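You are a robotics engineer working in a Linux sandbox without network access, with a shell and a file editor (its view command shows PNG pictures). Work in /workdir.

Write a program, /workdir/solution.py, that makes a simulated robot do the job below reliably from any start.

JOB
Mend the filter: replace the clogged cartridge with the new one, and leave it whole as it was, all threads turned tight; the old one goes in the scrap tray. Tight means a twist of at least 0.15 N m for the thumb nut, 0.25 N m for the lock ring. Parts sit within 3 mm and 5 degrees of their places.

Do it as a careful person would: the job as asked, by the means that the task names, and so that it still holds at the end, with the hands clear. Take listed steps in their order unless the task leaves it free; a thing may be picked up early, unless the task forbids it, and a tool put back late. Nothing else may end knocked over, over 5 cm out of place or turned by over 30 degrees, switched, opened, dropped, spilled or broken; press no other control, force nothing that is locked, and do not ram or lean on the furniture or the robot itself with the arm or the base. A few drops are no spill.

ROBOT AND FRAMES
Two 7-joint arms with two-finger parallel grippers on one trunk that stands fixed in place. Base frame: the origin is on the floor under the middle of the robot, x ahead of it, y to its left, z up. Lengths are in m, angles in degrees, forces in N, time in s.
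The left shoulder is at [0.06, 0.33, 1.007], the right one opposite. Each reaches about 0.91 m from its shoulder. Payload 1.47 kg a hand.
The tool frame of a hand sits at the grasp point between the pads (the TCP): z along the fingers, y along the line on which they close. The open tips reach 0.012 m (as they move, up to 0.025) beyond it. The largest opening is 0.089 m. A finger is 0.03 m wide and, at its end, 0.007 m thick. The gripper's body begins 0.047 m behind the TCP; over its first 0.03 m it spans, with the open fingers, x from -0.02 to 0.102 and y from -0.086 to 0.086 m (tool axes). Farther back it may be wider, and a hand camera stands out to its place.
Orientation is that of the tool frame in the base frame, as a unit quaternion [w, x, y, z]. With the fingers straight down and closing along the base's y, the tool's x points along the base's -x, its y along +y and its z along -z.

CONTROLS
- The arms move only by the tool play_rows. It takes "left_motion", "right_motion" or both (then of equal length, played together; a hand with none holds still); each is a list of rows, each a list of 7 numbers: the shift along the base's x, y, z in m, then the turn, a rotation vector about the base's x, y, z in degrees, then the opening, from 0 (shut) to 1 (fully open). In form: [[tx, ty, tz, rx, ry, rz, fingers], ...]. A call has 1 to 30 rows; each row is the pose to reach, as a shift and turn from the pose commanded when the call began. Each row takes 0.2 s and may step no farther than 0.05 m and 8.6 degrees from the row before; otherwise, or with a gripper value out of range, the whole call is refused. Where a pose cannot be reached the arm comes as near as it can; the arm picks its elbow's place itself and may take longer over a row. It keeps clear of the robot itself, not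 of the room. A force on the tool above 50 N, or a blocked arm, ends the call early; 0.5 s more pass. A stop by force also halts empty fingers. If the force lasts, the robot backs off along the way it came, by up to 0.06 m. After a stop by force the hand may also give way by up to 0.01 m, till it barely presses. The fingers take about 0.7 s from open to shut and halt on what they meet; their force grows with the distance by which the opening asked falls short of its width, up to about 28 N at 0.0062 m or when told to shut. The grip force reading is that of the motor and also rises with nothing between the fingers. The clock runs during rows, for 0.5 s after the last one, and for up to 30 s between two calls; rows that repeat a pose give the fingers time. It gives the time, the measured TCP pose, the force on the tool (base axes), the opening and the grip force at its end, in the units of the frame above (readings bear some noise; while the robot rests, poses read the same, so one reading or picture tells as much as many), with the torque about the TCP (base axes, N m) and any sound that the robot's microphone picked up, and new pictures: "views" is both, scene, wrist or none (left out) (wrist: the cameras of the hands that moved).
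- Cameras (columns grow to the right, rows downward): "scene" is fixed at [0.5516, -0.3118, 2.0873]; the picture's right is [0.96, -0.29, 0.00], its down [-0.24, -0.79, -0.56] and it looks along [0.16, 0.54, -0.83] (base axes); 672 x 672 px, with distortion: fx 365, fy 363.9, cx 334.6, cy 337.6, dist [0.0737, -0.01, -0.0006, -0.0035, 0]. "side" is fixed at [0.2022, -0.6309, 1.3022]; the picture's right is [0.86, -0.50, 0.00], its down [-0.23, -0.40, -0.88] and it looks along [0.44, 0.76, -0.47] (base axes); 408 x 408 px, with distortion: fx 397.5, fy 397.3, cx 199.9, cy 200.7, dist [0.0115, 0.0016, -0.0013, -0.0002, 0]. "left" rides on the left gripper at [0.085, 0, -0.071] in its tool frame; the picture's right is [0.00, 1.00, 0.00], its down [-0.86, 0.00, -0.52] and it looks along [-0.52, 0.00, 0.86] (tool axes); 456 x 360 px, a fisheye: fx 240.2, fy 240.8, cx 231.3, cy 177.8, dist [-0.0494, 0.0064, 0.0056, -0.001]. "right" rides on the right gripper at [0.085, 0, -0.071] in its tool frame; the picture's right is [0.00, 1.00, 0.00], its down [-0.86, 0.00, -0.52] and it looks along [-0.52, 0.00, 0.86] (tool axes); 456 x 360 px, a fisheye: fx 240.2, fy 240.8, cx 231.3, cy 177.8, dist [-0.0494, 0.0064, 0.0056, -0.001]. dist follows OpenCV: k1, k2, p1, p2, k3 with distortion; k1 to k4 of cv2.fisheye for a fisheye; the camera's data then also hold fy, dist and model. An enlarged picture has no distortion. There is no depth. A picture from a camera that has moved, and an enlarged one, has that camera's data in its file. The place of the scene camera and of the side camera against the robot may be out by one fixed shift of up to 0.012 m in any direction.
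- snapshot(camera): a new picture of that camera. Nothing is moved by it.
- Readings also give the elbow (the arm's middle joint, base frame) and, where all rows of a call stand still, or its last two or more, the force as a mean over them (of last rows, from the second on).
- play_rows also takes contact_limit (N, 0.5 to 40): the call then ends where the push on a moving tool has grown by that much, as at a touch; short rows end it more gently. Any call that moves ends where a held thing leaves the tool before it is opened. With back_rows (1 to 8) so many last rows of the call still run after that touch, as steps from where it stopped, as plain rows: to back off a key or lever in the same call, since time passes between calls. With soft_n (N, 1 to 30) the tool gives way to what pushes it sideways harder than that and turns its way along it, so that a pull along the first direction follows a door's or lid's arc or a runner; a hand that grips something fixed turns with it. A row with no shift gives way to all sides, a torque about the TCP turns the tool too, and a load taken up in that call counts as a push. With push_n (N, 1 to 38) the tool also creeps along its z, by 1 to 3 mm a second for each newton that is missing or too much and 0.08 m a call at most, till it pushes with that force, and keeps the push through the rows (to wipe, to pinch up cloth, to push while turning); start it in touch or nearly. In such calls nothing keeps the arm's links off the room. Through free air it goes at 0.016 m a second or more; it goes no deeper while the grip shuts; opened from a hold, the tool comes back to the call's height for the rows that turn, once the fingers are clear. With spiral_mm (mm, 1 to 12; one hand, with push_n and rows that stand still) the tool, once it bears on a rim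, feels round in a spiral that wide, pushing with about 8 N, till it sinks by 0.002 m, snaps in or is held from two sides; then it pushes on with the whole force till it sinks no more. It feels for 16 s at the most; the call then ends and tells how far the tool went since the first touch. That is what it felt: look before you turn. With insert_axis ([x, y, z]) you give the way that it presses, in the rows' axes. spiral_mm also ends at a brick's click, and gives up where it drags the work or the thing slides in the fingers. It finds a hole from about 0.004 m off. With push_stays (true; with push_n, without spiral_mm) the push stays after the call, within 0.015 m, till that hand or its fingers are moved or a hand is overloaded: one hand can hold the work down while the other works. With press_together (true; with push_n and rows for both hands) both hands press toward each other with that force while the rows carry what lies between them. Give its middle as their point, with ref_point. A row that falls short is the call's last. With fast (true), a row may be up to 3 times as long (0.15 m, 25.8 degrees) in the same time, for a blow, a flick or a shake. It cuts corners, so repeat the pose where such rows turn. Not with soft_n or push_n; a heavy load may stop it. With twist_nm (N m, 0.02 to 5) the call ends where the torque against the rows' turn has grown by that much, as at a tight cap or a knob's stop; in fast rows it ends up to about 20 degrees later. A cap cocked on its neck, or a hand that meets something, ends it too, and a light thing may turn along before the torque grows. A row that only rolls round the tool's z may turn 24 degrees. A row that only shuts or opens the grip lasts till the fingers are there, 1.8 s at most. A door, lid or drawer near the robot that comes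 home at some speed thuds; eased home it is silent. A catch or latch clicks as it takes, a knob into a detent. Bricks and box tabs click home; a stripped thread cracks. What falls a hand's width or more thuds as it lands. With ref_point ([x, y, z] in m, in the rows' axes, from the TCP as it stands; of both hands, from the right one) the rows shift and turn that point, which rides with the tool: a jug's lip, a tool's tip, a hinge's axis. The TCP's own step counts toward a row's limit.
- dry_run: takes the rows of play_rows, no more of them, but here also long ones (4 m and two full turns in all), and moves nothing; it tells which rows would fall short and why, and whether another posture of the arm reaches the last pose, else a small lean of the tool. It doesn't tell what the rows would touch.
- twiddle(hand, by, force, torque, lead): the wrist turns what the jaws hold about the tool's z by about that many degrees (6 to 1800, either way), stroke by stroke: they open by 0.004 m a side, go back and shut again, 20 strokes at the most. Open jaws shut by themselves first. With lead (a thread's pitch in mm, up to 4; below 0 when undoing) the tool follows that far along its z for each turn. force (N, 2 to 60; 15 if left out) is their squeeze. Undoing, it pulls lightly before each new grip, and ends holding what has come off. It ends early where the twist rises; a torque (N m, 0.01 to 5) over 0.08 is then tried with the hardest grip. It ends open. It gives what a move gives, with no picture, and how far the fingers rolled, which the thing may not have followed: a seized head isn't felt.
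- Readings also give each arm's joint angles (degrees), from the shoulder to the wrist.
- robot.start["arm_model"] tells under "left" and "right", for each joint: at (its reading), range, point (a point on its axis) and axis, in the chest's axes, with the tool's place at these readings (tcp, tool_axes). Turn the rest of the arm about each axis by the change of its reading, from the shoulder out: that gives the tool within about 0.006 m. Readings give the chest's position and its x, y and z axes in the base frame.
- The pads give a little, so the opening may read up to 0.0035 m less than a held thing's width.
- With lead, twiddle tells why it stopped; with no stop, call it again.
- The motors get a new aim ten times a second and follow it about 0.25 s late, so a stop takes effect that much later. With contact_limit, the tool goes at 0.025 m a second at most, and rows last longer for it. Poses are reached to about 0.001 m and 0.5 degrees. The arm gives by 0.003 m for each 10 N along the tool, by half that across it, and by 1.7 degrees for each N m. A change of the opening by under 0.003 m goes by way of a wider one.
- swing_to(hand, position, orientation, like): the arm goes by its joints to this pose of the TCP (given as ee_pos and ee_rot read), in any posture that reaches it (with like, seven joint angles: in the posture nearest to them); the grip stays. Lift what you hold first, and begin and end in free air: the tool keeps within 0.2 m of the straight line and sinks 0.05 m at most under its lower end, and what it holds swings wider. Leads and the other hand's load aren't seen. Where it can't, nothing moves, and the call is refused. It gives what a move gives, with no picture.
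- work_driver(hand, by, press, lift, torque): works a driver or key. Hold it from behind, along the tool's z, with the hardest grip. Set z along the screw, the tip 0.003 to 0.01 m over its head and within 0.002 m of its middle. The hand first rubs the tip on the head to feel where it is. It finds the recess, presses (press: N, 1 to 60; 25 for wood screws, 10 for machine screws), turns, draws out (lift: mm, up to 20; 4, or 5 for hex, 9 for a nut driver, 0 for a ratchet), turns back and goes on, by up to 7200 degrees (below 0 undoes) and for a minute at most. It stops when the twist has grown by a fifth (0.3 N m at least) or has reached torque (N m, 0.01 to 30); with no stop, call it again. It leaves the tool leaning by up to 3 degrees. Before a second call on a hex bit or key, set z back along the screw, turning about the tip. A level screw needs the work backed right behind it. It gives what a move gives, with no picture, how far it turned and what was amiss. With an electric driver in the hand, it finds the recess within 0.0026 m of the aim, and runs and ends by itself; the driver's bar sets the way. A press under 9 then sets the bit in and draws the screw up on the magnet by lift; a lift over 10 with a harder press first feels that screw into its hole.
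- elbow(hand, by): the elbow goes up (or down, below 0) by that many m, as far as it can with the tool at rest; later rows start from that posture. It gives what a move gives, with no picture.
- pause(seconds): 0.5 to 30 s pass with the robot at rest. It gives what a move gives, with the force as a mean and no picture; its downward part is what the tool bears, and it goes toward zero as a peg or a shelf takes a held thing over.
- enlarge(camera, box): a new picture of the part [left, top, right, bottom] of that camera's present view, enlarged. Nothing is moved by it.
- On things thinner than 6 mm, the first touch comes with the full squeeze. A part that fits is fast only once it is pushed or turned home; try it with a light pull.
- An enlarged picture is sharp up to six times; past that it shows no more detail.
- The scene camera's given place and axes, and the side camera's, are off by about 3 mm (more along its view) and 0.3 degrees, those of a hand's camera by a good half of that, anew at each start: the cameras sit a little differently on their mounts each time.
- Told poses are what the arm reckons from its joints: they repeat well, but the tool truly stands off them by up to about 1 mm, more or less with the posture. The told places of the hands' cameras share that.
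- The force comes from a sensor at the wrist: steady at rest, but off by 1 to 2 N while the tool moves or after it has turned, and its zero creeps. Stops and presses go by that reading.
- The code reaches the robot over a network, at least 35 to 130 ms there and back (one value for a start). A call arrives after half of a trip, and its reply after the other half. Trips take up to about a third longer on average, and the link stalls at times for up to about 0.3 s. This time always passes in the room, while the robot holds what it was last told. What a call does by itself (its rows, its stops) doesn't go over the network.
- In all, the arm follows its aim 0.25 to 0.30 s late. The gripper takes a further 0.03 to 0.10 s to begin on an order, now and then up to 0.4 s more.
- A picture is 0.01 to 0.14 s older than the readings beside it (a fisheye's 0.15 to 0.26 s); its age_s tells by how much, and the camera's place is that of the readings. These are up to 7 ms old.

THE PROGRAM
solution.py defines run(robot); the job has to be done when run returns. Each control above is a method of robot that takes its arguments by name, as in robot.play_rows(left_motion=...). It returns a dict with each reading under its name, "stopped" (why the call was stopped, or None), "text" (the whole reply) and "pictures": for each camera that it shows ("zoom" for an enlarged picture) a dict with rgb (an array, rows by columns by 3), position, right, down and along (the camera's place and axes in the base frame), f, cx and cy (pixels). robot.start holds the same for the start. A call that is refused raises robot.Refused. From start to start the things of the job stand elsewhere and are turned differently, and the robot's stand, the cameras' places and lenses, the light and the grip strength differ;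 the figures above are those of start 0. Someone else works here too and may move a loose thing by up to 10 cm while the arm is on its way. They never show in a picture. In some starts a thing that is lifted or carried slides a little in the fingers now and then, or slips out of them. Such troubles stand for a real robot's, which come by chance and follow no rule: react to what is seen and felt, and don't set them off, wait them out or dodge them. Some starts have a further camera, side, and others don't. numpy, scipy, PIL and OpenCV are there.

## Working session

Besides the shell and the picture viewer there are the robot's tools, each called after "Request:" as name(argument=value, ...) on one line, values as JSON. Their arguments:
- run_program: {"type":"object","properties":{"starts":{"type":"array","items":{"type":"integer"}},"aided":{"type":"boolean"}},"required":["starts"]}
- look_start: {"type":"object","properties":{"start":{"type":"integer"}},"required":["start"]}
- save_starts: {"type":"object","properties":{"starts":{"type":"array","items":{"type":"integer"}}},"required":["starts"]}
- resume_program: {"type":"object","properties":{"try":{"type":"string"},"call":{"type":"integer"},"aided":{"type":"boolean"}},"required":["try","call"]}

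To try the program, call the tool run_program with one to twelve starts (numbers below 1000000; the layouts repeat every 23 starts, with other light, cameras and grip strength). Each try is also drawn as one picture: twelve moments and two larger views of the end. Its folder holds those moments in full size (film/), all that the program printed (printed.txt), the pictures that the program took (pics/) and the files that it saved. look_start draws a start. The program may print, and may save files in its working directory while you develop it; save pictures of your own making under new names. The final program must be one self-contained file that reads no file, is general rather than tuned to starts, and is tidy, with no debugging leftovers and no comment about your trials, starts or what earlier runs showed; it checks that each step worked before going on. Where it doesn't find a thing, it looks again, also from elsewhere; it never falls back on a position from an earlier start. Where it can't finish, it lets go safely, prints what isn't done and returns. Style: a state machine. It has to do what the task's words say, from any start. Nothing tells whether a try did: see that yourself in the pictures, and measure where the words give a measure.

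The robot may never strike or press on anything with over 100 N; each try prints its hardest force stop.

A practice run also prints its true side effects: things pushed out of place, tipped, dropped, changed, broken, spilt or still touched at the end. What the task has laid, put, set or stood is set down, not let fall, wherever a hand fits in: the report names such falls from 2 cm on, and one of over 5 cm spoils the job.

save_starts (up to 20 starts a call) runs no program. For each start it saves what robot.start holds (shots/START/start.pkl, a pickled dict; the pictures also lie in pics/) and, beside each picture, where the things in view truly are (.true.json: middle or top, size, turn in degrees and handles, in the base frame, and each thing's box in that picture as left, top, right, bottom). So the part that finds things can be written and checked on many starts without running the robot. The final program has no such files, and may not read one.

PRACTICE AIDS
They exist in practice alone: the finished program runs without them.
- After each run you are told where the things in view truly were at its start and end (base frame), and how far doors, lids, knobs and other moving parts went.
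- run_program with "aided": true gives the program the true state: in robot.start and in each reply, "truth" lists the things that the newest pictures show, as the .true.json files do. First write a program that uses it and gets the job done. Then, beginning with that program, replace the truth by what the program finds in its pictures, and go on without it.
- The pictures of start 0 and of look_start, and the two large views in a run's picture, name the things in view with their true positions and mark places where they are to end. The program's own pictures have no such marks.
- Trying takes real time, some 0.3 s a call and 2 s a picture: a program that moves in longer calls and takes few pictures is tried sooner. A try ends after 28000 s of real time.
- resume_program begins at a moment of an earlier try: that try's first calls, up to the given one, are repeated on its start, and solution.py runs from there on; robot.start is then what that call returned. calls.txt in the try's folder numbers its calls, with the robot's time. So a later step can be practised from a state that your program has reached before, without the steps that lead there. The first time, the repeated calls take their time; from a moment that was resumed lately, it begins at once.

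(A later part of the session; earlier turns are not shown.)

```bash
cd /workdir && ls && ls dev runs | head -100 && wc -l dev/p*.py solution.py && cat dev/x3.py dev/build.sh
```

```text
__pycache__
dev
pics
runs
shots
solution.py
start0
v
dev:
brief.sh
build.sh
data.py
e1.py
e10.py
e2.py
e3.py
e4.py
e5.py
e6.py
e7.py
e8.py
e9.py
final.py
harness.py
kin.py
lib0.py
mont.py
mounts.pkl
p1_base.py
p2_vision.py
p3_bench.py
p4_hand.py
p5_work.py
p6_job.py
showfit.py
t1.py
t2.py
t3.py
t4.py
t5.py
t6.py
x1.py
x2.py
x3.py

runs:
003_start21
004_start22
005_start22
006_start22
007_start22
008_start22
009_start22
010_start23
010_start24
010_start25
010_start26
010_start27
010_start28
010_start30
010_start32
010_start33
010_start39
010_start41
010_start44
011_start22
012_start22
013_start21
013_start22
013_start3
014_start22
015_start0
015_start13
015_start21
015_start22
015_start3
016_start1
016_start10
016_start11
016_start12
016_start14
016_start2
016_start4
016_start5
016_start6
016_start7
016_start8
016_start9
017_start22
   164 dev/p1_base.py
   218 dev/p2_vision.py
   185 dev/p3_bench.py
   242 dev/p4_hand.py
   318 dev/p5_work.py
   427 dev/p6_job.py
  1655 solution.py
  3209 total
import random as _random
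def _setup(robot):
    rnd = _random.Random(str(robot.start['left_ee_pos']) + str(robot.start['pictures']['left']['rgb'].sum()))
    out = [(s, 'move', 'set_down', 1, rnd.uniform(.22, .65)) for s in ('park_dome', 'park_nut', 'park_disc', 'scrap_old')] + [('scrap_old', 'move', 'scrap', 1, rnd.uniform(.2, .9))]
    back = [(s, 'move', w, 1, rnd.uniform(.3, .95)) for s in ('fit_new', 'fit_disc', 'fit_nut', 'fit_dome') for w in ('lift', 'thread_on')]
    _CFG['drop'] = rnd.sample(out, 1) + rnd.sample(back, 2)
_CFG['setup'] = _setup
#!/bin/bash
# build.sh final | dev [extra.py]
cd /workdir/dev
cat p1_base.py p2_vision.py p3_bench.py p4_hand.py p5_work.py p6_job.py > final.py
if [ "$1" = final ]; then cp final.py ../solution.py; else cat final.py harness.py $2 > ../solution.py; fi
python3 -m py_compile ../solution.py && wc -l final.py
```

```bash
cd /workdir && cat dev/p1_base.py dev/p2_vision.py
```

```text
"""Replace the cartridge of the washer inlet filter.

The lock ring is undone with a grip from the side; dome and ring, thumb nut and end disc are
parked on the mat; the clogged cartridge goes to the scrap tray; then the filter is built up
again round the new cartridge and both threads are tightened by the wrist's torque reading.
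Everything is found with the hand cameras. Lengths are in metres and angles in degrees.
"""
from collections import Counter
from contextlib import contextmanager
from dataclasses import dataclass, replace
from enum import Enum, auto
from functools import cached_property, lru_cache
from itertools import groupby, product

import cv2
import numpy as np
from scipy.optimize import least_squares
from scipy.spatial import cKDTree
from scipy.spatial.transform import Rotation

AHEAD, LEFT, UP = np.eye(3)
MAT_TOP = 0.749
MAT_THICKNESS = 0.009


class Setback(Exception):
    """A step did not work; it is tried again after the hand has been cleared."""


class Stuck(Setback):
    """A part that was to be lifted is still held."""


@dataclass(frozen=True)
class Kind:
    """A round part.

    seat is its middle's height over the mat when it is fitted, and travel how far its thread takes it
    down to there. hold is the grip's height over its middle.
    """
    name: str
    radius: float
    length: float
    bore: float
    colour: str
    seat: float
    hold: float = 0.0
    travel: float = 0.0

    @property
    def flat(self):
        return self.length < self.radius


RING = Kind("lock ring", 0.0290, 0.019, 0.0235, "blue", 0.0615, 0.0065, 0.005)
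DOME = Kind("dome", 0.0225, 0.111, 0.0, "blue", 0.1175, 0.0215)
NUT = Kind("thumb nut", 0.0122, 0.012, 0.0042, "brass", 0.155, 0.0045, 0.0075)
DISC = Kind("end disc", 0.0168, 0.010, 0.0050, "black", 0.144, 0.0045)
OLD = Kind("clogged cartridge", 0.0172, 0.072, 0.0088, "brown", 0.103, 0.008)
NEW = replace(OLD, name="new cartridge", colour="white")
TIP = Kind("rod's tip", 0.0029, 0.0, 0.0, "steel", 0.161)


def unit(vector):
    return vector / np.linalg.norm(vector)


def direction(heading):
    return np.array([np.cos(np.radians(heading)), np.sin(np.radians(heading)), 0.0])


def heading_of(vector):
    return np.degrees(np.arctan2(vector[1], vector[0]))


def wrap(angle):
    return (angle + 180) % 360 - 180


def at_height(point, z):
    return np.array([point[0], point[1], z])


def gap(a, b):
    """The distance of two points as seen from above."""
    return np.hypot(a[0] - b[0], a[1] - b[1])


def across(axis):
    """Two unit vectors at right angles to the axis and to each other."""
    first = unit(np.cross(axis, AHEAD if abs(axis[2]) > 0.7 else UP))
    return first, np.cross(axis, first)


def signed_distance(excess):
    """The distance from a solid, given by how much a point exceeds each of its half sizes."""
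    return np.linalg.norm(np.maximum(excess, 0), axis=-1) + np.minimum(excess.max(axis=-1), 0)


@dataclass
class Part:
    """Where a round part is: its middle and the direction of its upper end."""
    kind: Kind
    centre: np.ndarray
    axis: np.ndarray
    score: float = 0.0

    @property
    def tilt(self):
        return np.degrees(np.arccos(np.clip(self.axis[2], -1, 1)))

    @property
    def depth(self):
        """How far it reaches below its middle."""
        return abs(self.axis[2]) * self.kind.length / 2 + np.hypot(*self.axis[:2]) * self.kind.radius

    @property
    def top(self):
        return self.centre[2] + self.depth

    def point(self, along):
        """The point of the axis between the lower (-1) and the upper (+1) end."""
        return self.centre + self.axis * along * self.kind.length / 2

    def flipped(self):
        return replace(self, axis=-self.axis)

    def distance(self, points):
        along = (points - self.centre) @ self.axis
        radial = np.linalg.norm(points - self.centre - along[..., None] * self.axis, axis=-1)
        return signed_distance(np.stack([radial - self.kind.radius, abs(along) - self.kind.length / 2], axis=-1))


def ring_of(dome, hang=0.0):
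    """The lock ring round the dome's mouth, or that much below."""
    return Part(RING, dome.point(-1) + (RING.length / 2 - hang) * dome.axis, dome.axis)


@dataclass
class Block:
    """A level box; its first half size runs along the heading."""
    centre: np.ndarray
    half: np.ndarray
    heading: float

    @property
    def axes(self):
        return np.column_stack([direction(self.heading), direction(self.heading + 90), UP])

    @property
    def top(self):
        return self.centre[2] + self.half[2]

    def excess(self, points):
        return abs((points - self.centre) @ self.axes) - self.half

    def distance(self, points):
        return signed_distance(self.excess(points))

    def beside(self, points):
        """The distance as seen from above; below 0 inside."""
        return signed_distance(self.excess(points)[..., :2])


# ---------------------------------------------------------------------------------------------
# Pictures and the fitting of round parts to their edges
# ---------------------------------------------------------------------------------------------

class Picture:
    """A hand camera's picture. mount is the camera's shift and turn from its told place, in tool axes."""

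    def __init__(self, data, tool_axes, mount):
        self.data, self.tool_axes = data, tool_axes
        self.remount(mount)

    def remount(self, mount):
        shift, turn = mount.reshape(2, 3) @ self.tool_axes.T
        self.origin = self.data["position"] + shift
        self.axes = Rotation.from_rotvec(turn).apply([self.data[key] for key in ("right", "down", "along")])

    @cached_property
    def rgb(self):
        return np.asarray(self.data["rgb"], np.float32)

    def project(self, points):
        local = (np.asarray(points) - self.origin) @ self.axes.T
        flat = local[..., :2] / np.maximum(local[..., 2:], 1e-3)
        if self.data.get("model") == "fisheye":
            radius = np.linalg.norm(flat, axis=-1, keepdims=True) + 1e-12
            angle = np.arctan(radius)
            flat = flat / radius * angle * np.polyval([*self.data["dist"][::-1], 1], angle ** 2)
        return flat * [self.data["f"], self.data.get("fy", self.data["f"])] + [self.data["cx"], self.data["cy"]]

    def scale(self, point):
        """Pixels for a millimetre at that point."""
        side = across(unit(point - self.origin))
        return np.mean([np.linalg.norm(self.project(point + 0.001 * s) - self.project(point)) for s in side])

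    def behind(self, point, z):
        """The point at height z that lies on the same line of sight."""
        return self.origin + (point - self.origin) * (z - self.origin[2]) / (point[2] - self.origin[2])

    def inside(self, pixels):
        height, width = self.rgb.shape[:2]
        return ((pixels > 2) & (pixels < [width - 3, height - 3])).all(axis=-1)

    def sample(self, image, points):
        """The values of an image of this picture's size at a 2-D array of points in the room."""
        return cv2.remap(image, self.project(points).astype(np.float32), None, cv2.INTER_LINEAR)

    @cached_property
    def tones(self):
        """Warmth, greenness and brightness, on log scales, so that light shifts them evenly."""
        red, green, blue = np.log(cv2.GaussianBlur(self.rgb, (0, 0), 1.0) + 4).transpose(2, 0, 1)
        return np.dstack([red - blue, green - (red + blue) / 2, (red + green + blue) / 3])

    @cached_property
    def edges(self):
        """Edge points finer than a pixel, the angles of their normals and their strengths (0 to 1)."""
        red, green, blue = cv2.GaussianBlur(self.rgb, (0, 0), 1.2).transpose(2, 0, 1)
        light = (red + green + blue) / 3
        layers = np.dstack([light, 0.8 * (red - blue), 0.8 * (green - (red + blue) / 2)])
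        gx, gy = (cv2.Sobel(layers, cv2.CV_32F, *order) / 8 for order in ((1, 0), (0, 1)))
        xx, xy, yy = (gx * gx).sum(2), (gx * gy).sum(2), (gy * gy).sum(2)
        angle = np.arctan2(2 * xy, xx - yy) / 2
        size = np.sqrt((xx + yy + np.hypot(xx - yy, 2 * xy)) / 2)
        normal = np.dstack([np.cos(angle), np.sin(angle)])
        grid = np.dstack(np.indices(size.shape)[::-1]).astype(np.float32)
        ahead, behind = (cv2.remap(size, grid + s * normal, None, cv2.INTER_LINEAR) for s in (1, -1))
        noise = np.percentile(size, 30)
        keep = (size >= ahead) & (size > behind) & (size > 2.5 * noise)
        shift = (behind - ahead)[keep] / (2 * (ahead + behind - 2 * size)[keep])
        strength = size[keep] / (size[keep] + 2 * noise + 0.008 * light[keep])
        return grid[keep] + shift[:, None] * normal[keep], angle[keep], strength


class EdgeMatcher:
    """Finds the nearest edge of like direction in one picture; distances are in mm at the part."""

    def __init__(self, picture, near):
        self.picture = picture
        self.scale = picture.scale(near)
        self.pixels, angles, strengths = picture.edges
        self.tree = cKDTree(self.keys(self.pixels, angles, 1 - strengths))

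    def keys(self, pixels, angles, weakness):
        columns = np.broadcast_arrays(pixels[..., 0] / self.scale, pixels[..., 1] / self.scale,
                                      np.cos(2 * angles), np.sin(2 * angles), 1.2 * weakness)
        return np.stack(columns, axis=-1)

    def normals(self, points, tangents):
        along = self.picture.project(points + 1e-4 * tangents) - self.picture.project(points)
        return np.arctan2(along[:, 0], -along[:, 1])

    def agreement(self, points, angles, spread):
        """How well outline points (any array of them) lie on edges, each from 0 to 1."""
        distance, _ = self.tree.query(self.keys(self.picture.project(points), angles, 0.0),
                                      distance_upper_bound=3 * spread)
        return np.exp(-0.5 * (distance / spread) ** 2)

    def pairs(self, points, tangents, spread):
        """For each outline point: the edge point, the outline's normal and the pair's weight."""
        pixels, angles = self.picture.project(points), self.normals(points, tangents)
        distance, index = self.tree.query(self.keys(pixels, angles, 0.0))
        normal = np.stack([np.cos(angles), np.sin(angles)], axis=1)
        miss = ((self.pixels[index] - pixels) * normal).sum(1) / self.scale
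        weight = np.exp(-0.5 * (miss / spread) ** 2 - 0.5 * (distance / (spread + 0.6)) ** 2)
        return self.pixels[index], normal, weight * self.picture.inside(pixels)


def outline(part, eye):
    """Points and tangents of the rims and flanks of a part that are seen from the eye."""
    kind, (first, second) = part.kind, across(part.axis)
    turns = np.linspace(0, 2 * np.pi, 48, endpoint=False)[:, None]
    outward = np.cos(turns) * first + np.sin(turns) * second
    round_about = np.cross(part.axis, outward)
    sight = eye - part.centre
    points, tangents = [], []
    for end in (1, -1):
        facing = end * sight @ part.axis > kind.length / 2
        seen = np.ones(len(turns), bool) if facing else outward @ sight > kind.radius
        points.append(part.point(end) + kind.radius * outward[seen])
        tangents.append(round_about[seen])
        if facing and kind.bore:
            points.append(part.point(end) + kind.bore * outward)
            tangents.append(round_about)
    sideways = sight - (sight @ part.axis) * part.axis
    cosine = kind.radius / np.linalg.norm(sideways)
    if cosine < 0.8 and kind.length:
        steps = np.linspace(-0.9, 0.9, int(kind.length / 0.003))[:, None]
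        for side in (1, -1):
            flank = cosine * unit(sideways) + side * np.sqrt(1 - cosine ** 2) * np.cross(part.axis, unit(sideways))
            points.append(part.point(steps) + kind.radius * flank)
            tangents.append(np.tile(part.axis, (len(steps), 1)))
    return np.vstack(points), np.vstack(tangents)


def polish(part, matchers, shifts, turns=()):
    """Pull a part's outline onto the edges.

    Each of shifts (m) and turns (rotation vectors, degrees) is a way in which the part may differ
    from the given pose, with the length of that difference which would be no surprise.
    """
    ways = np.array([[*s, 0, 0, 0] for s in shifts] + [[0, 0, 0, *np.radians(t)] for t in turns], float)

    def moved(amounts):
        change = amounts @ ways
        return Part(part.kind, part.centre + change[:3], Rotation.from_rotvec(change[3:]).apply(part.axis))

    amounts = np.zeros(len(ways))
    for spread in (1.5, 1.2, 1.0, 0.8, 0.6, 0.5, 0.4, 0.35, 0.35, 0.35):
        now = moved(amounts)
        lhs, rhs = np.eye(len(ways)), -amounts
        for matcher in matchers:
            points, tangents = outline(now, matcher.picture.origin)
            targets, normals, weights = matcher.pairs(points, tangents, spread)
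            pixels = matcher.picture.project(points)
            nudged = points + 0.01 * (ways[:, None, :3] + np.cross(ways[:, None, 3:], points - now.centre))
            slopes = ((matcher.picture.project(nudged) - pixels) * normals).sum(2) / (0.01 * matcher.scale)
            misses = ((targets - pixels) * normals).sum(1) / matcher.scale
            lhs = lhs + 2 * (slopes * weights) @ slopes.T
            rhs = rhs + 2 * (slopes * weights) @ misses
        amounts = amounts + np.linalg.solve(lhs, rhs)
    result = moved(amounts)
    result.score = np.mean([m.pairs(*outline(result, m.picture.origin), 0.4)[2].mean() for m in matchers])
    return result


def scan(guesses, matcher, offsets, keep=4):
    """The best few of the guessed poses, each tried at all the offsets."""
    ranked = []
    for guess in guesses:
        points, tangents = (a[::2] for a in outline(guess, matcher.picture.origin))
        scores = matcher.agreement(points + offsets[:, None], matcher.normals(points, tangents), 1.2).mean(1)
        for _ in range(keep):
            best = np.argmax(scores)
            ranked.append(Part(guess.kind, guess.centre + offsets[best], guess.axis, scores[best]))
            scores[np.linalg.norm(offsets - offsets[best], axis=1) < 0.003] = 0
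    return sorted(ranked, key=lambda part: -part.score)[:keep]


def lattice(first, second, reach, step=0.0015):
    """Offsets in the plane of two unit vectors, out to the reach."""
    marks = np.arange(-int(reach / step), int(reach / step) + 1) * step
    return np.array([a * first + b * second for a, b in product(marks, marks) if np.hypot(a, b) <= reach])


def locate(guesses, picture, reach):
    """The part that suits the picture best, within a level reach of one of the guessed poses."""
    matcher = EdgeMatcher(picture, guesses[0].centre)
    found = []
    for part in scan(guesses, matcher, lattice(AHEAD, LEFT, reach)):
        shifts, turns = [0.003 * AHEAD, 0.003 * LEFT], []
        if part.tilt > 1:
            shifts, turns = [*shifts, 0.002 * UP], [8 * UP, 4 * across(part.axis)[0]]
        found.append(polish(part, [matcher], shifts, turns))
    return max(found, key=lambda part: part.score)


def coloured(colour, tones):
    """Where tones, taken against the mat's, are of that colour."""
    warm, green, light = np.moveaxis(tones, -1, 0)
    return {"blue": (warm < -0.4) & (light > -1.8),
            "brass": (warm > 0.6) & (green > 0.11),
            "black": (light < -0.8) & (abs(warm) < 0.4),
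            "brown": (warm > 0.4) & (abs(green) < 0.25) & (light < -0.3),
            "white": (abs(warm) < 0.3) & (abs(green) < 0.15) & (light > -0.8),
            "red": (warm > 0.7) & (green < -0.25)}[colour]


def skin(part, eye):
    """Points spread over the side and the end of a part that face the eye."""
    kind, (first, second) = part.kind, across(part.axis)
    turns = np.linspace(0, 2 * np.pi, 24, endpoint=False)[:, None]
    outward = np.cos(turns) * first + np.sin(turns) * second
    end = np.sign((eye - part.centre) @ part.axis)
    patches = [(part.point(along) + kind.radius * outward, outward) for along in (-0.7, -0.25, 0.25, 0.7)]
    patches.append((part.point(end) + (0.6 * kind.radius + 0.4 * kind.bore) * outward, end * part.axis))
    return np.vstack([points[(unit(eye - part.centre) * normals).sum(-1) * np.ones(len(points)) > 0.2]
                      for points, normals in patches])
```

```bash
cd /workdir && cat dev/p3_bench.py dev/p4_hand.py
```

```text
# ---------------------------------------------------------------------------------------------
# The bench and what stands on it
# ---------------------------------------------------------------------------------------------

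CELL = 0.0025
CORNER = np.array([0.30, -0.60])


def plan_points(z):
    """A level grid over the bench."""
    cells = np.dstack(np.indices((340, 600))) * CELL + CORNER
    return np.dstack([cells, np.full(cells.shape[:2], z)])


def plan_view(picture, z):
    """The tones of a wide picture on the grid, and where it shows them clear of the fingers."""
    points = plan_points(z)
    local = (points - picture.origin) @ picture.axes.T
    seen = (local[..., 1] < 0.14 * local[..., 2]) & (np.hypot(local[..., 0], local[..., 1]) < 1.35 * local[..., 2])
    return picture.sample(picture.tones, points), seen & picture.inside(picture.project(points))


def patches(mask, depth, width):
    """The connected patches of a mask that are at least that deep and wide, the largest first."""
    kernel = np.ones((int(depth / CELL) | 1, int(width / CELL) | 1), np.uint8)
    opened = cv2.morphologyEx(mask.astype(np.uint8), cv2.MORPH_OPEN, kernel)
    count, labels = cv2.connectedComponents(opened)
    return sorted((labels == label for label in range(1, count)), key=np.sum, reverse=True)


def block_round(patch, bottom, top):
    """The smallest block that covers a patch of the grid."""
    centre, size, heading = cv2.minAreaRect(np.argwhere(patch).astype(np.float32))
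    return Block(at_height(CORNER + CELL * np.array(centre), (bottom + top) / 2),
                 np.array([*(CELL * np.array(size)), top - bottom]) / 2, heading)


class Bench:
    """The table, the mat, the instruction card, the tray, the filter's head and the loose parts."""

    def __init__(self, picture):
        self.level = MAT_TOP
        tones, seen = plan_view(picture, self.level)
        warmth = (np.clip(tones[..., 0] + 0.5, 0, 1.4) * 180).astype(np.uint8)
        threshold, _ = cv2.threshold(warmth[seen], 0, 1, cv2.THRESH_OTSU)
        wood = seen & (warmth > threshold)
        solid_wood = np.any(patches(wood, 0.01, 0.04), axis=0)
        self.table = cv2.fillConvexPoly(np.zeros(seen.shape, np.uint8), cv2.convexHull(
            np.argwhere(solid_wood)[:, ::-1].astype(np.int32)), 1).astype(bool)
        things = patches(self.table & seen & ~solid_wood, 0.07, 0.07)
        if not things:
            raise Setback("the mat is not in view")
        self.mat = block_round(things[0], self.level - MAT_THICKNESS, self.level)
        self.tone = np.median(tones[things[0]], axis=0)
        behind = (self.mat.beside(plan_points(self.level)) > 0.02) & (plan_points(0)[..., 0] > self.mat.centre[0])
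        self.card = [step for patch in patches(self.table & seen & behind & ~solid_wood, 0.015, 0.09)[:1]
                     for step in self.ramp(patch)]
        self.tray = self.find_tray(picture)
        self.axis = self.find_filter(picture)
        self.heading = 0.0
        self.parts = {}

    def ramp(self, patch):
        """Steps that enclose a card which leans back from the near edge of a patch."""
        points = plan_points(self.level)[patch]
        back = min((block_round(patch, 0, 0).heading + 90 * quarter for quarter in range(4)),
                   key=lambda heading: abs(wrap(heading)))
        depth, side = points @ direction(back), points @ direction(back + 90)
        foot = depth.min() * direction(back) + (side.min() + side.max()) / 2 * direction(back + 90)
        return [Block(at_height(foot + (0.2 + 0.03 * step) * direction(back), self.level),
                      np.array([0.2, np.ptp(side) / 2, 0.065 * (step + 1)]), back) for step in range(4)]

    def find_tray(self, picture):
        """The red tray, or None if it is not wholly in view."""
        tones, seen = plan_view(picture, self.level + 0.025)
        for patch in patches(seen & coloured("red", tones - self.tone), 0.005, 0.005)[:1]:
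            tray = block_round(patch, self.level, self.level + 0.03)
            if 0.048 < min(tray.half[:2]) and 0.058 < max(tray.half[:2]) < 0.085:
                return tray
        return None

    def find_filter(self, picture):
        """Roughly where the filter stands, from the blue of its ring and head."""
        points = plan_points(self.level + RING.seat)
        tones, seen = plan_view(picture, points[0, 0, 2])
        blue = seen & coloured("blue", tones - self.tone) & (self.mat.beside(points) < 0)
        blur = cv2.GaussianBlur(blue.astype(np.float32), (0, 0), 0.02 / CELL)
        if blur.max() < 0.1:
            raise Setback("the filter is not in view")
        return at_height(points.reshape(-1, 3)[blur.argmax()], 0.0)

    def find_plate(self, picture):
        """Set the heading of the filter's plate, along which its fittings lie, from the plate's edges."""
        matcher = EdgeMatcher(picture, self.plate.centre)
        marks = np.linspace(-1, 1, 25)
        rim = np.array([(m, s, 1) for s in (-1, 1) for m in marks] + [(s, m, 1) for s in (-1, 1) for m in marks])

        def agreement(heading):
            plate = replace(self.plate, heading=heading)
            points = plate.centre + (rim * plate.half) @ plate.axes.T
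            tangents = np.repeat(plate.axes.T[:2], len(rim) // 2, axis=0)
            return matcher.agreement(points, matcher.normals(points, tangents), 3.0).mean()

        self.heading = max(range(0, 180, 2), key=agreement)

    def seated(self, kind, rise=0.0):
        """The part where it belongs on the filter, or that much higher."""
        return Part(kind, at_height(self.axis, self.level + kind.seat + rise), UP)

    @property
    def plate(self):
        return Block(at_height(self.axis, self.level + 0.006), np.array([0.08, 0.055, 0.006]), self.heading)

    @property
    def head(self):
        """Solids that enclose the filter's fittings, its head and all that is built up on it."""
        return [Block(at_height(self.axis, self.level + 0.022), np.array([0.055, 0.013, 0.022]), self.heading),
                Part(replace(RING, length=0.076), at_height(self.axis, self.level + 0.038), UP),
                self.seated(DOME)]

    @property
    def tray_walls(self):
        tray = self.tray
        return [Block(tray.centre + sign * (tray.half[i] - 0.003) * tray.axes[:, i],
                      np.where(np.arange(3) == i, 0.003, tray.half), tray.heading)
                for i, sign in product((0, 1), (-1, 1))]

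    def on_filter(self, part):
        return gap(part.centre, self.axis) < 0.015

    def obstacles(self, without=None):
        """All that stands up from the bench, but for one part."""
        loose = [part for kind, part in self.parts.items() if kind is not without and not self.on_filter(part)]
        return [*self.head, *self.tray_walls, *self.card, *loose]

    def support(self, points, margin=0.0):
        """The height of what lies under the points, its edges widened by the margin."""
        height = np.full(np.shape(points)[:-1], self.level - MAT_THICKNESS)
        for block, top in ((self.mat, self.level), (self.tray, self.level + 0.004), (self.plate, self.plate.top)):
            height = np.where(block.beside(points) < margin, top, height)
        return height

    def resting(self, kind, point, axis):
        """The part as it would rest at that place."""
        part = Part(kind, point, axis)
        return replace(part, centre=at_height(point, self.support(point) + part.depth))

    def restings(self, part, picture):
        """The part, and the same on each other surface nearby, as far as a picture cannot tell them apart."""
        floors = np.unique(self.support(part.centre + lattice(AHEAD, LEFT, 0.02, 0.01)))
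        return [replace(part, centre=picture.behind(part.centre, floor + part.depth)) for floor in floors]

    def colour_share(self, part, picture):
        """How much of a part shows its colour. The clear dome is told by the ring, which may have slid up it."""
        if part.kind is DOME:
            return max(self.colour_share(ring_of(part, -slide), picture) for slide in (0.0, 0.015, 0.03))
        tones = picture.sample(picture.tones, skin(part, picture.origin)[None])[0]
        return coloured(part.kind.colour, tones - self.tone).mean()

    def hints(self, picture, kind, count=6):
        """Places in a wide picture with that part's colour and with edges that run in all directions."""
        points = plan_points(self.level)
        tones, seen = plan_view(picture, self.level)
        weight = np.where(self.plate.beside(points) < 0.015, 0.4, 1.0) * (seen & self.table)
        weight[abs(self.mat.beside(points)) < 0.008] *= 0.3
        for step in self.card[:1]:
            weight[step.beside(points) < 0.01] = 0
        sight = (picture.origin - points) / (picture.origin[2] - self.level)
        for solid, rise in [*product(self.head, np.arange(0, 0.17, 0.02)), *product(self.tray_walls, (0, 0.015, 0.03))]:
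            near = np.linalg.norm(points + rise * sight - solid.centre, axis=2) < 0.09
            weight[near] *= solid.distance((points + rise * sight)[near]) > 0.006
        gx, gy = (cv2.Sobel(tones, cv2.CV_32F, *order) / 8 for order in ((1, 0), (0, 1)))
        weight = weight / ((gx * gx + gy * gy).sum(2) + 0.05 ** 2)
        blur = 0.9 * kind.radius / CELL
        xx, xy, yy = (cv2.GaussianBlur(weight * (a * b).sum(2), (0, 0), blur) for a, b in ((gx, gx), (gx, gy), (gy, gy)))
        colour = cv2.GaussianBlur(coloured(kind.colour, tones - self.tone).astype(float), (0, 0), blur)
        evidence = (xx + yy - np.hypot(xx - yy, 2 * xy)) * np.minimum(colour, 0.25) * 4
        for _ in range(count):
            if evidence.max() < 0.015:
                return
            place = points.reshape(-1, 3)[evidence.argmax()]
            evidence[np.linalg.norm(points - place, axis=2) < 0.05] = 0
            yield place


# ---------------------------------------------------------------------------------------------
# The hand
# ---------------------------------------------------------------------------------------------

FULLY_OPEN = 0.089
FINGERTIP = 0.025
PAD = 0.017
CARRYING_STRIDE = 0.016


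@dataclass(frozen=True)
class Pose:
    """A tool pose with a level closing line.

    At pitch 0 the fingers point level along the heading, with the camera on top. At pitch 90 they
    point down, with the camera on the heading's side.
    """
    position: np.ndarray
    heading: float
    pitch: float

    @cached_property
    def axes(self):
        level, sine, cosine = direction(self.heading), np.sin(np.radians(self.pitch)), np.cos(np.radians(self.pitch))
        x, z = sine * level + cosine * UP, cosine * level - sine * UP
        return np.column_stack([x, np.cross(z, x), z])

    def shifted(self, shift):
        return replace(self, position=self.position + shift)

    def at(self, z):
        return replace(self, position=at_height(self.position, z))

    def place(self, points):
        """Points given in tool axes, in the room."""
        return self.position + points @ self.axes.T

    def to_room(self, part):
        return replace(part, centre=self.place(part.centre), axis=self.axes @ part.axis)

    def to_tool(self, part):
        return replace(part, centre=(part.centre - self.position) @ self.axes, axis=part.axis @ self.axes)


def pose_with(tool_point, point, heading, pitch):
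    """The pose that brings a point given in tool axes to a point in the room."""
    pose = Pose(point, heading, pitch)
    return pose.shifted(-pose.axes @ tool_point)


@lru_cache
def hand_shape(opening):
    """Points on the fingers, the gripper's body, the camera and the wrist, in tool axes."""
    inner = opening / 2
    boxes = [((-0.015, 0.015), (inner, inner + 0.008), (0.0, FINGERTIP)),
             ((-0.015, 0.015), (inner, inner + 0.018), (-0.045, 0.0)),
             ((-0.020, 0.020), (0.0, max(0.052, inner + 0.042)), (-0.090, -0.045)),
             ((-0.038, 0.038), (0.0, 0.052), (-0.170, -0.080)),
             ((-0.060, -0.030), (0.0, 0.025), (-0.120, -0.075)),
             ((0.020, 0.080), (0.0, 0.015), (-0.130, -0.085)),
             ((0.068, 0.103), (0.0, 0.018), (-0.100, -0.058)),
             ((-0.055, 0.055), (0.0, 0.060), (-0.300, -0.170))]
    points = []
    for box in boxes:
        marks = [np.linspace(low, high, min(7, 2 + int((high - low) / 0.012))) for low, high in box]
        points += [p for p in product(*marks) if any(value in ends for value, ends in zip(p, box))]
    return np.vstack([points, np.multiply(points, [1, -1, 1])])


class Hand:
    """One arm. It keeps track of the commanded pose, of which the rows are offsets, and of its load."""

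    def __init__(self, robot, side):
        self.robot, self.side, self.reply = robot, side, robot.start
        self.shoulder = np.add(robot.start["chest position"], robot.start["arm_model"][side]["point"][0])
        self.opening = FULLY_OPEN
        self.mount = np.zeros(6)
        self.load = None
        self.pose = Pose(np.zeros(3), 0.0, 90.0)
        self.take_measured_pose()
        self.lens = robot.start["pictures"][side]
        self.lens_place = (self.lens["position"] - self.aim) @ self.aim_axes
        self.lens_axes = {key: self.lens[key] @ self.aim_axes for key in ("right", "down", "along")}

    def read(self, name):
        return np.array(self.reply[f"{self.side}_{name}"], float)

    @property
    def position(self):
        return self.read("ee_pos")

    @property
    def axes(self):
        return Rotation.from_quat(np.roll(self.read("ee_rot"), -1)).as_matrix()

    @property
    def width(self):
        return float(self.read("gripper_width"))

    @property
    def has_lost_load(self):
        return self.load is not None and self.width < self.load.kind.radius

    def outward(self, point):
        return heading_of(point - self.shoulder)

    def spare_reach(self, pose):
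        """How much the arm has to spare; its wrist is behind the TCP and off the tool's axis."""
        x, y, z = (pose.place(-0.247 * UP) - self.shoulder) @ pose.axes
        return 0.649 - np.hypot(np.hypot(x, y) - 0.076, z)

    def note_command(self, pose):
        self.pose, self.aim, self.aim_axes = pose, pose.position, pose.axes

    def take_measured_pose(self):
        self.aim, self.aim_axes = self.position, self.axes
        x, y, z = self.aim_axes.T
        heading = self.pose.heading + wrap(heading_of(y) + 90 - self.pose.heading)
        self.pose = Pose(self.aim, heading, np.degrees(np.arctan2(-z[2], x[2])))

    def rows(self, poses, opening):
        rows, last = [], np.zeros(3)
        for pose in poses:
            turn = Rotation.from_matrix(pose.axes @ self.aim_axes.T).as_rotvec(degrees=True)
            if np.linalg.norm(turn - last) > 180:
                turn = turn - 360 * unit(turn)
            last = turn
            rows.append([*map(float, pose.position - self.aim), *map(float, turn), min(1.0, opening / FULLY_OPEN)])
        return {f"{self.side}_motion": rows}

    def steps(self, waypoints, stride, turn):
        """Poses from the present one through the waypoints, with a short rest at each."""
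        poses, start = [], self.pose
        for goal in waypoints:
            shift = goal.position - start.position
            swivel, tilt = goal.heading - start.heading, goal.pitch - start.pitch
            count = int(max(np.linalg.norm(shift) / stride, np.hypot(swivel, tilt) / turn)) + 1
            poses += [Pose(start.position + share * shift, start.heading + share * swivel, start.pitch + share * tilt)
                      for share in np.arange(1, count + 1) / count] + [goal]
            start = goal
        return poses

    def reaches(self, waypoints):
        """Whether the arm, from its present posture, can follow these waypoints."""
        return "fall short" not in self.robot.dry_run(**self.rows(self.steps(waypoints, 0.4, 45), self.opening))["text"]

    def play(self, poses, **limits):
        """Play poses as rows. Tells whether one of the limits (of force or twist) ended the motion."""
        for first in range(0, len(poses), 30):
            batch = poses[first:first + 30]
            self.reply = self.robot.play_rows(**self.rows(batch, self.opening), **limits)
            stopped = self.reply["stopped"]
            if stopped or "out of reach" in self.reply["text"]:
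                self.take_measured_pose()
            else:
                self.note_command(batch[-1])
            if self.load and "left the tool" in (stopped or ""):
                self.reply = self.robot.pause(seconds=1.0)
            if self.has_lost_load:
                raise Setback(f"the {self.load.kind.name} slipped out")
            if stopped and limits:
                return True
            if stopped or np.linalg.norm(self.aim - batch[-1].position) > 0.004:
                raise Setback(f"the {self.side} arm did not get there")
        return False

    def correct_drift(self):
        """Each landing is a little off, so the aim takes only a share of what is measured in free air."""
        if np.linalg.norm(self.read("contact_force")) < 2.5:
            self.aim = self.aim + 0.3 * (self.position - self.aim)
            error = Rotation.from_matrix(self.axes @ self.aim_axes.T).as_rotvec()
            self.aim_axes = Rotation.from_rotvec(0.3 * error).as_matrix() @ self.aim_axes

    def move(self, *waypoints, stride=0.035, turn=8.0):
        start = self.pose.position
        self.play(self.steps(waypoints, min(stride, CARRYING_STRIDE) if self.load else stride, turn))
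        if np.linalg.norm(self.pose.position - start) > 0.01:
            self.correct_drift()

    def feel(self, goal, force=4.0, stride=0.005):
        """Move gently; tells whether a touch came first. The command then stays on the line of the motion."""
        line = unit(goal.position - self.pose.position)
        touched = self.play(self.steps([goal], stride, 8.0), contact_limit=force)
        if touched:
            self.note_command(goal.shifted(line * ((self.position - goal.position) @ line)))
        return touched

    def set_opening(self, opening):
        if opening != self.opening:
            self.opening = opening
            self.play([self.pose])

    def shut_on(self, kind):
        """Shut the fingers. Tells whether they hold something as wide as that part."""
        self.set_opening(0.0)
        return abs(self.width - 2 * kind.radius + 0.001) < 0.004

    def release(self, opening):
        self.load = None
        self.set_opening(opening)

    def swing(self, pose, posture):
        """Go by the joints, to take up the posture nearest to the given joint angles."""
        quaternion = np.roll(Rotation.from_matrix(pose.axes).as_quat(), 1)
        self.reply = self.robot.swing_to(hand=self.side, position=pose.position.tolist(),
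                                         orientation=quaternion.tolist(), like=list(posture))
        self.note_command(pose)
        if self.reply["stopped"] or np.linalg.norm(self.position - pose.position) > 0.004:
            self.take_measured_pose()
            raise Setback(f"the {self.side} arm did not get there")

    def snapshot(self):
        return Picture(self.robot.snapshot(camera=self.side)["pictures"][self.side], self.axes, self.mount)

    def look(self, point, radius):
        """An enlarged picture of all that is within the radius of a point."""
        told = {key: self.axes @ axis for key, axis in self.lens_axes.items()}
        wide = Picture({**self.lens, **told, "position": self.position + self.axes @ self.lens_place},
                       self.axes, self.mount)
        half = int(np.clip(1000 * radius * wide.scale(point), 30, 150))
        middle = np.clip(wide.project(point), half, np.array(wide.rgb.shape[1::-1]) - half).astype(int)
        reply = self.robot.enlarge(camera=self.side, box=[*(middle - half).tolist(), *(middle + half).tolist()])
        return Picture(reply["pictures"]["zoom"], self.axes, self.mount)

    def calibrate(self, pictures, tips):
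        """Find how the camera sits, from sightings of one point at a known height. Gives that point."""
        pixels = [picture.project(tip) for picture, tip in zip(pictures, tips)]

        def misfit(values):
            misses = [values[2:5] / 0.002, values[5:] / np.radians(0.2)]
            for picture, pixel, tip in zip(pictures, pixels, tips):
                picture.remount(values[2:])
                misses.append((picture.project(at_height(values, tip[2])) - pixel) / picture.scale(tip) / 0.15)
            return np.concatenate(misses)

        fit = least_squares(misfit, np.r_[np.mean(tips, axis=0)[:2], self.mount], x_scale=0.001)
        if fit.cost > 60:
            raise Setback("the views of the rod do not agree")
        self.mount = fit.x[2:]
        return at_height(fit.x, 0.0)
```

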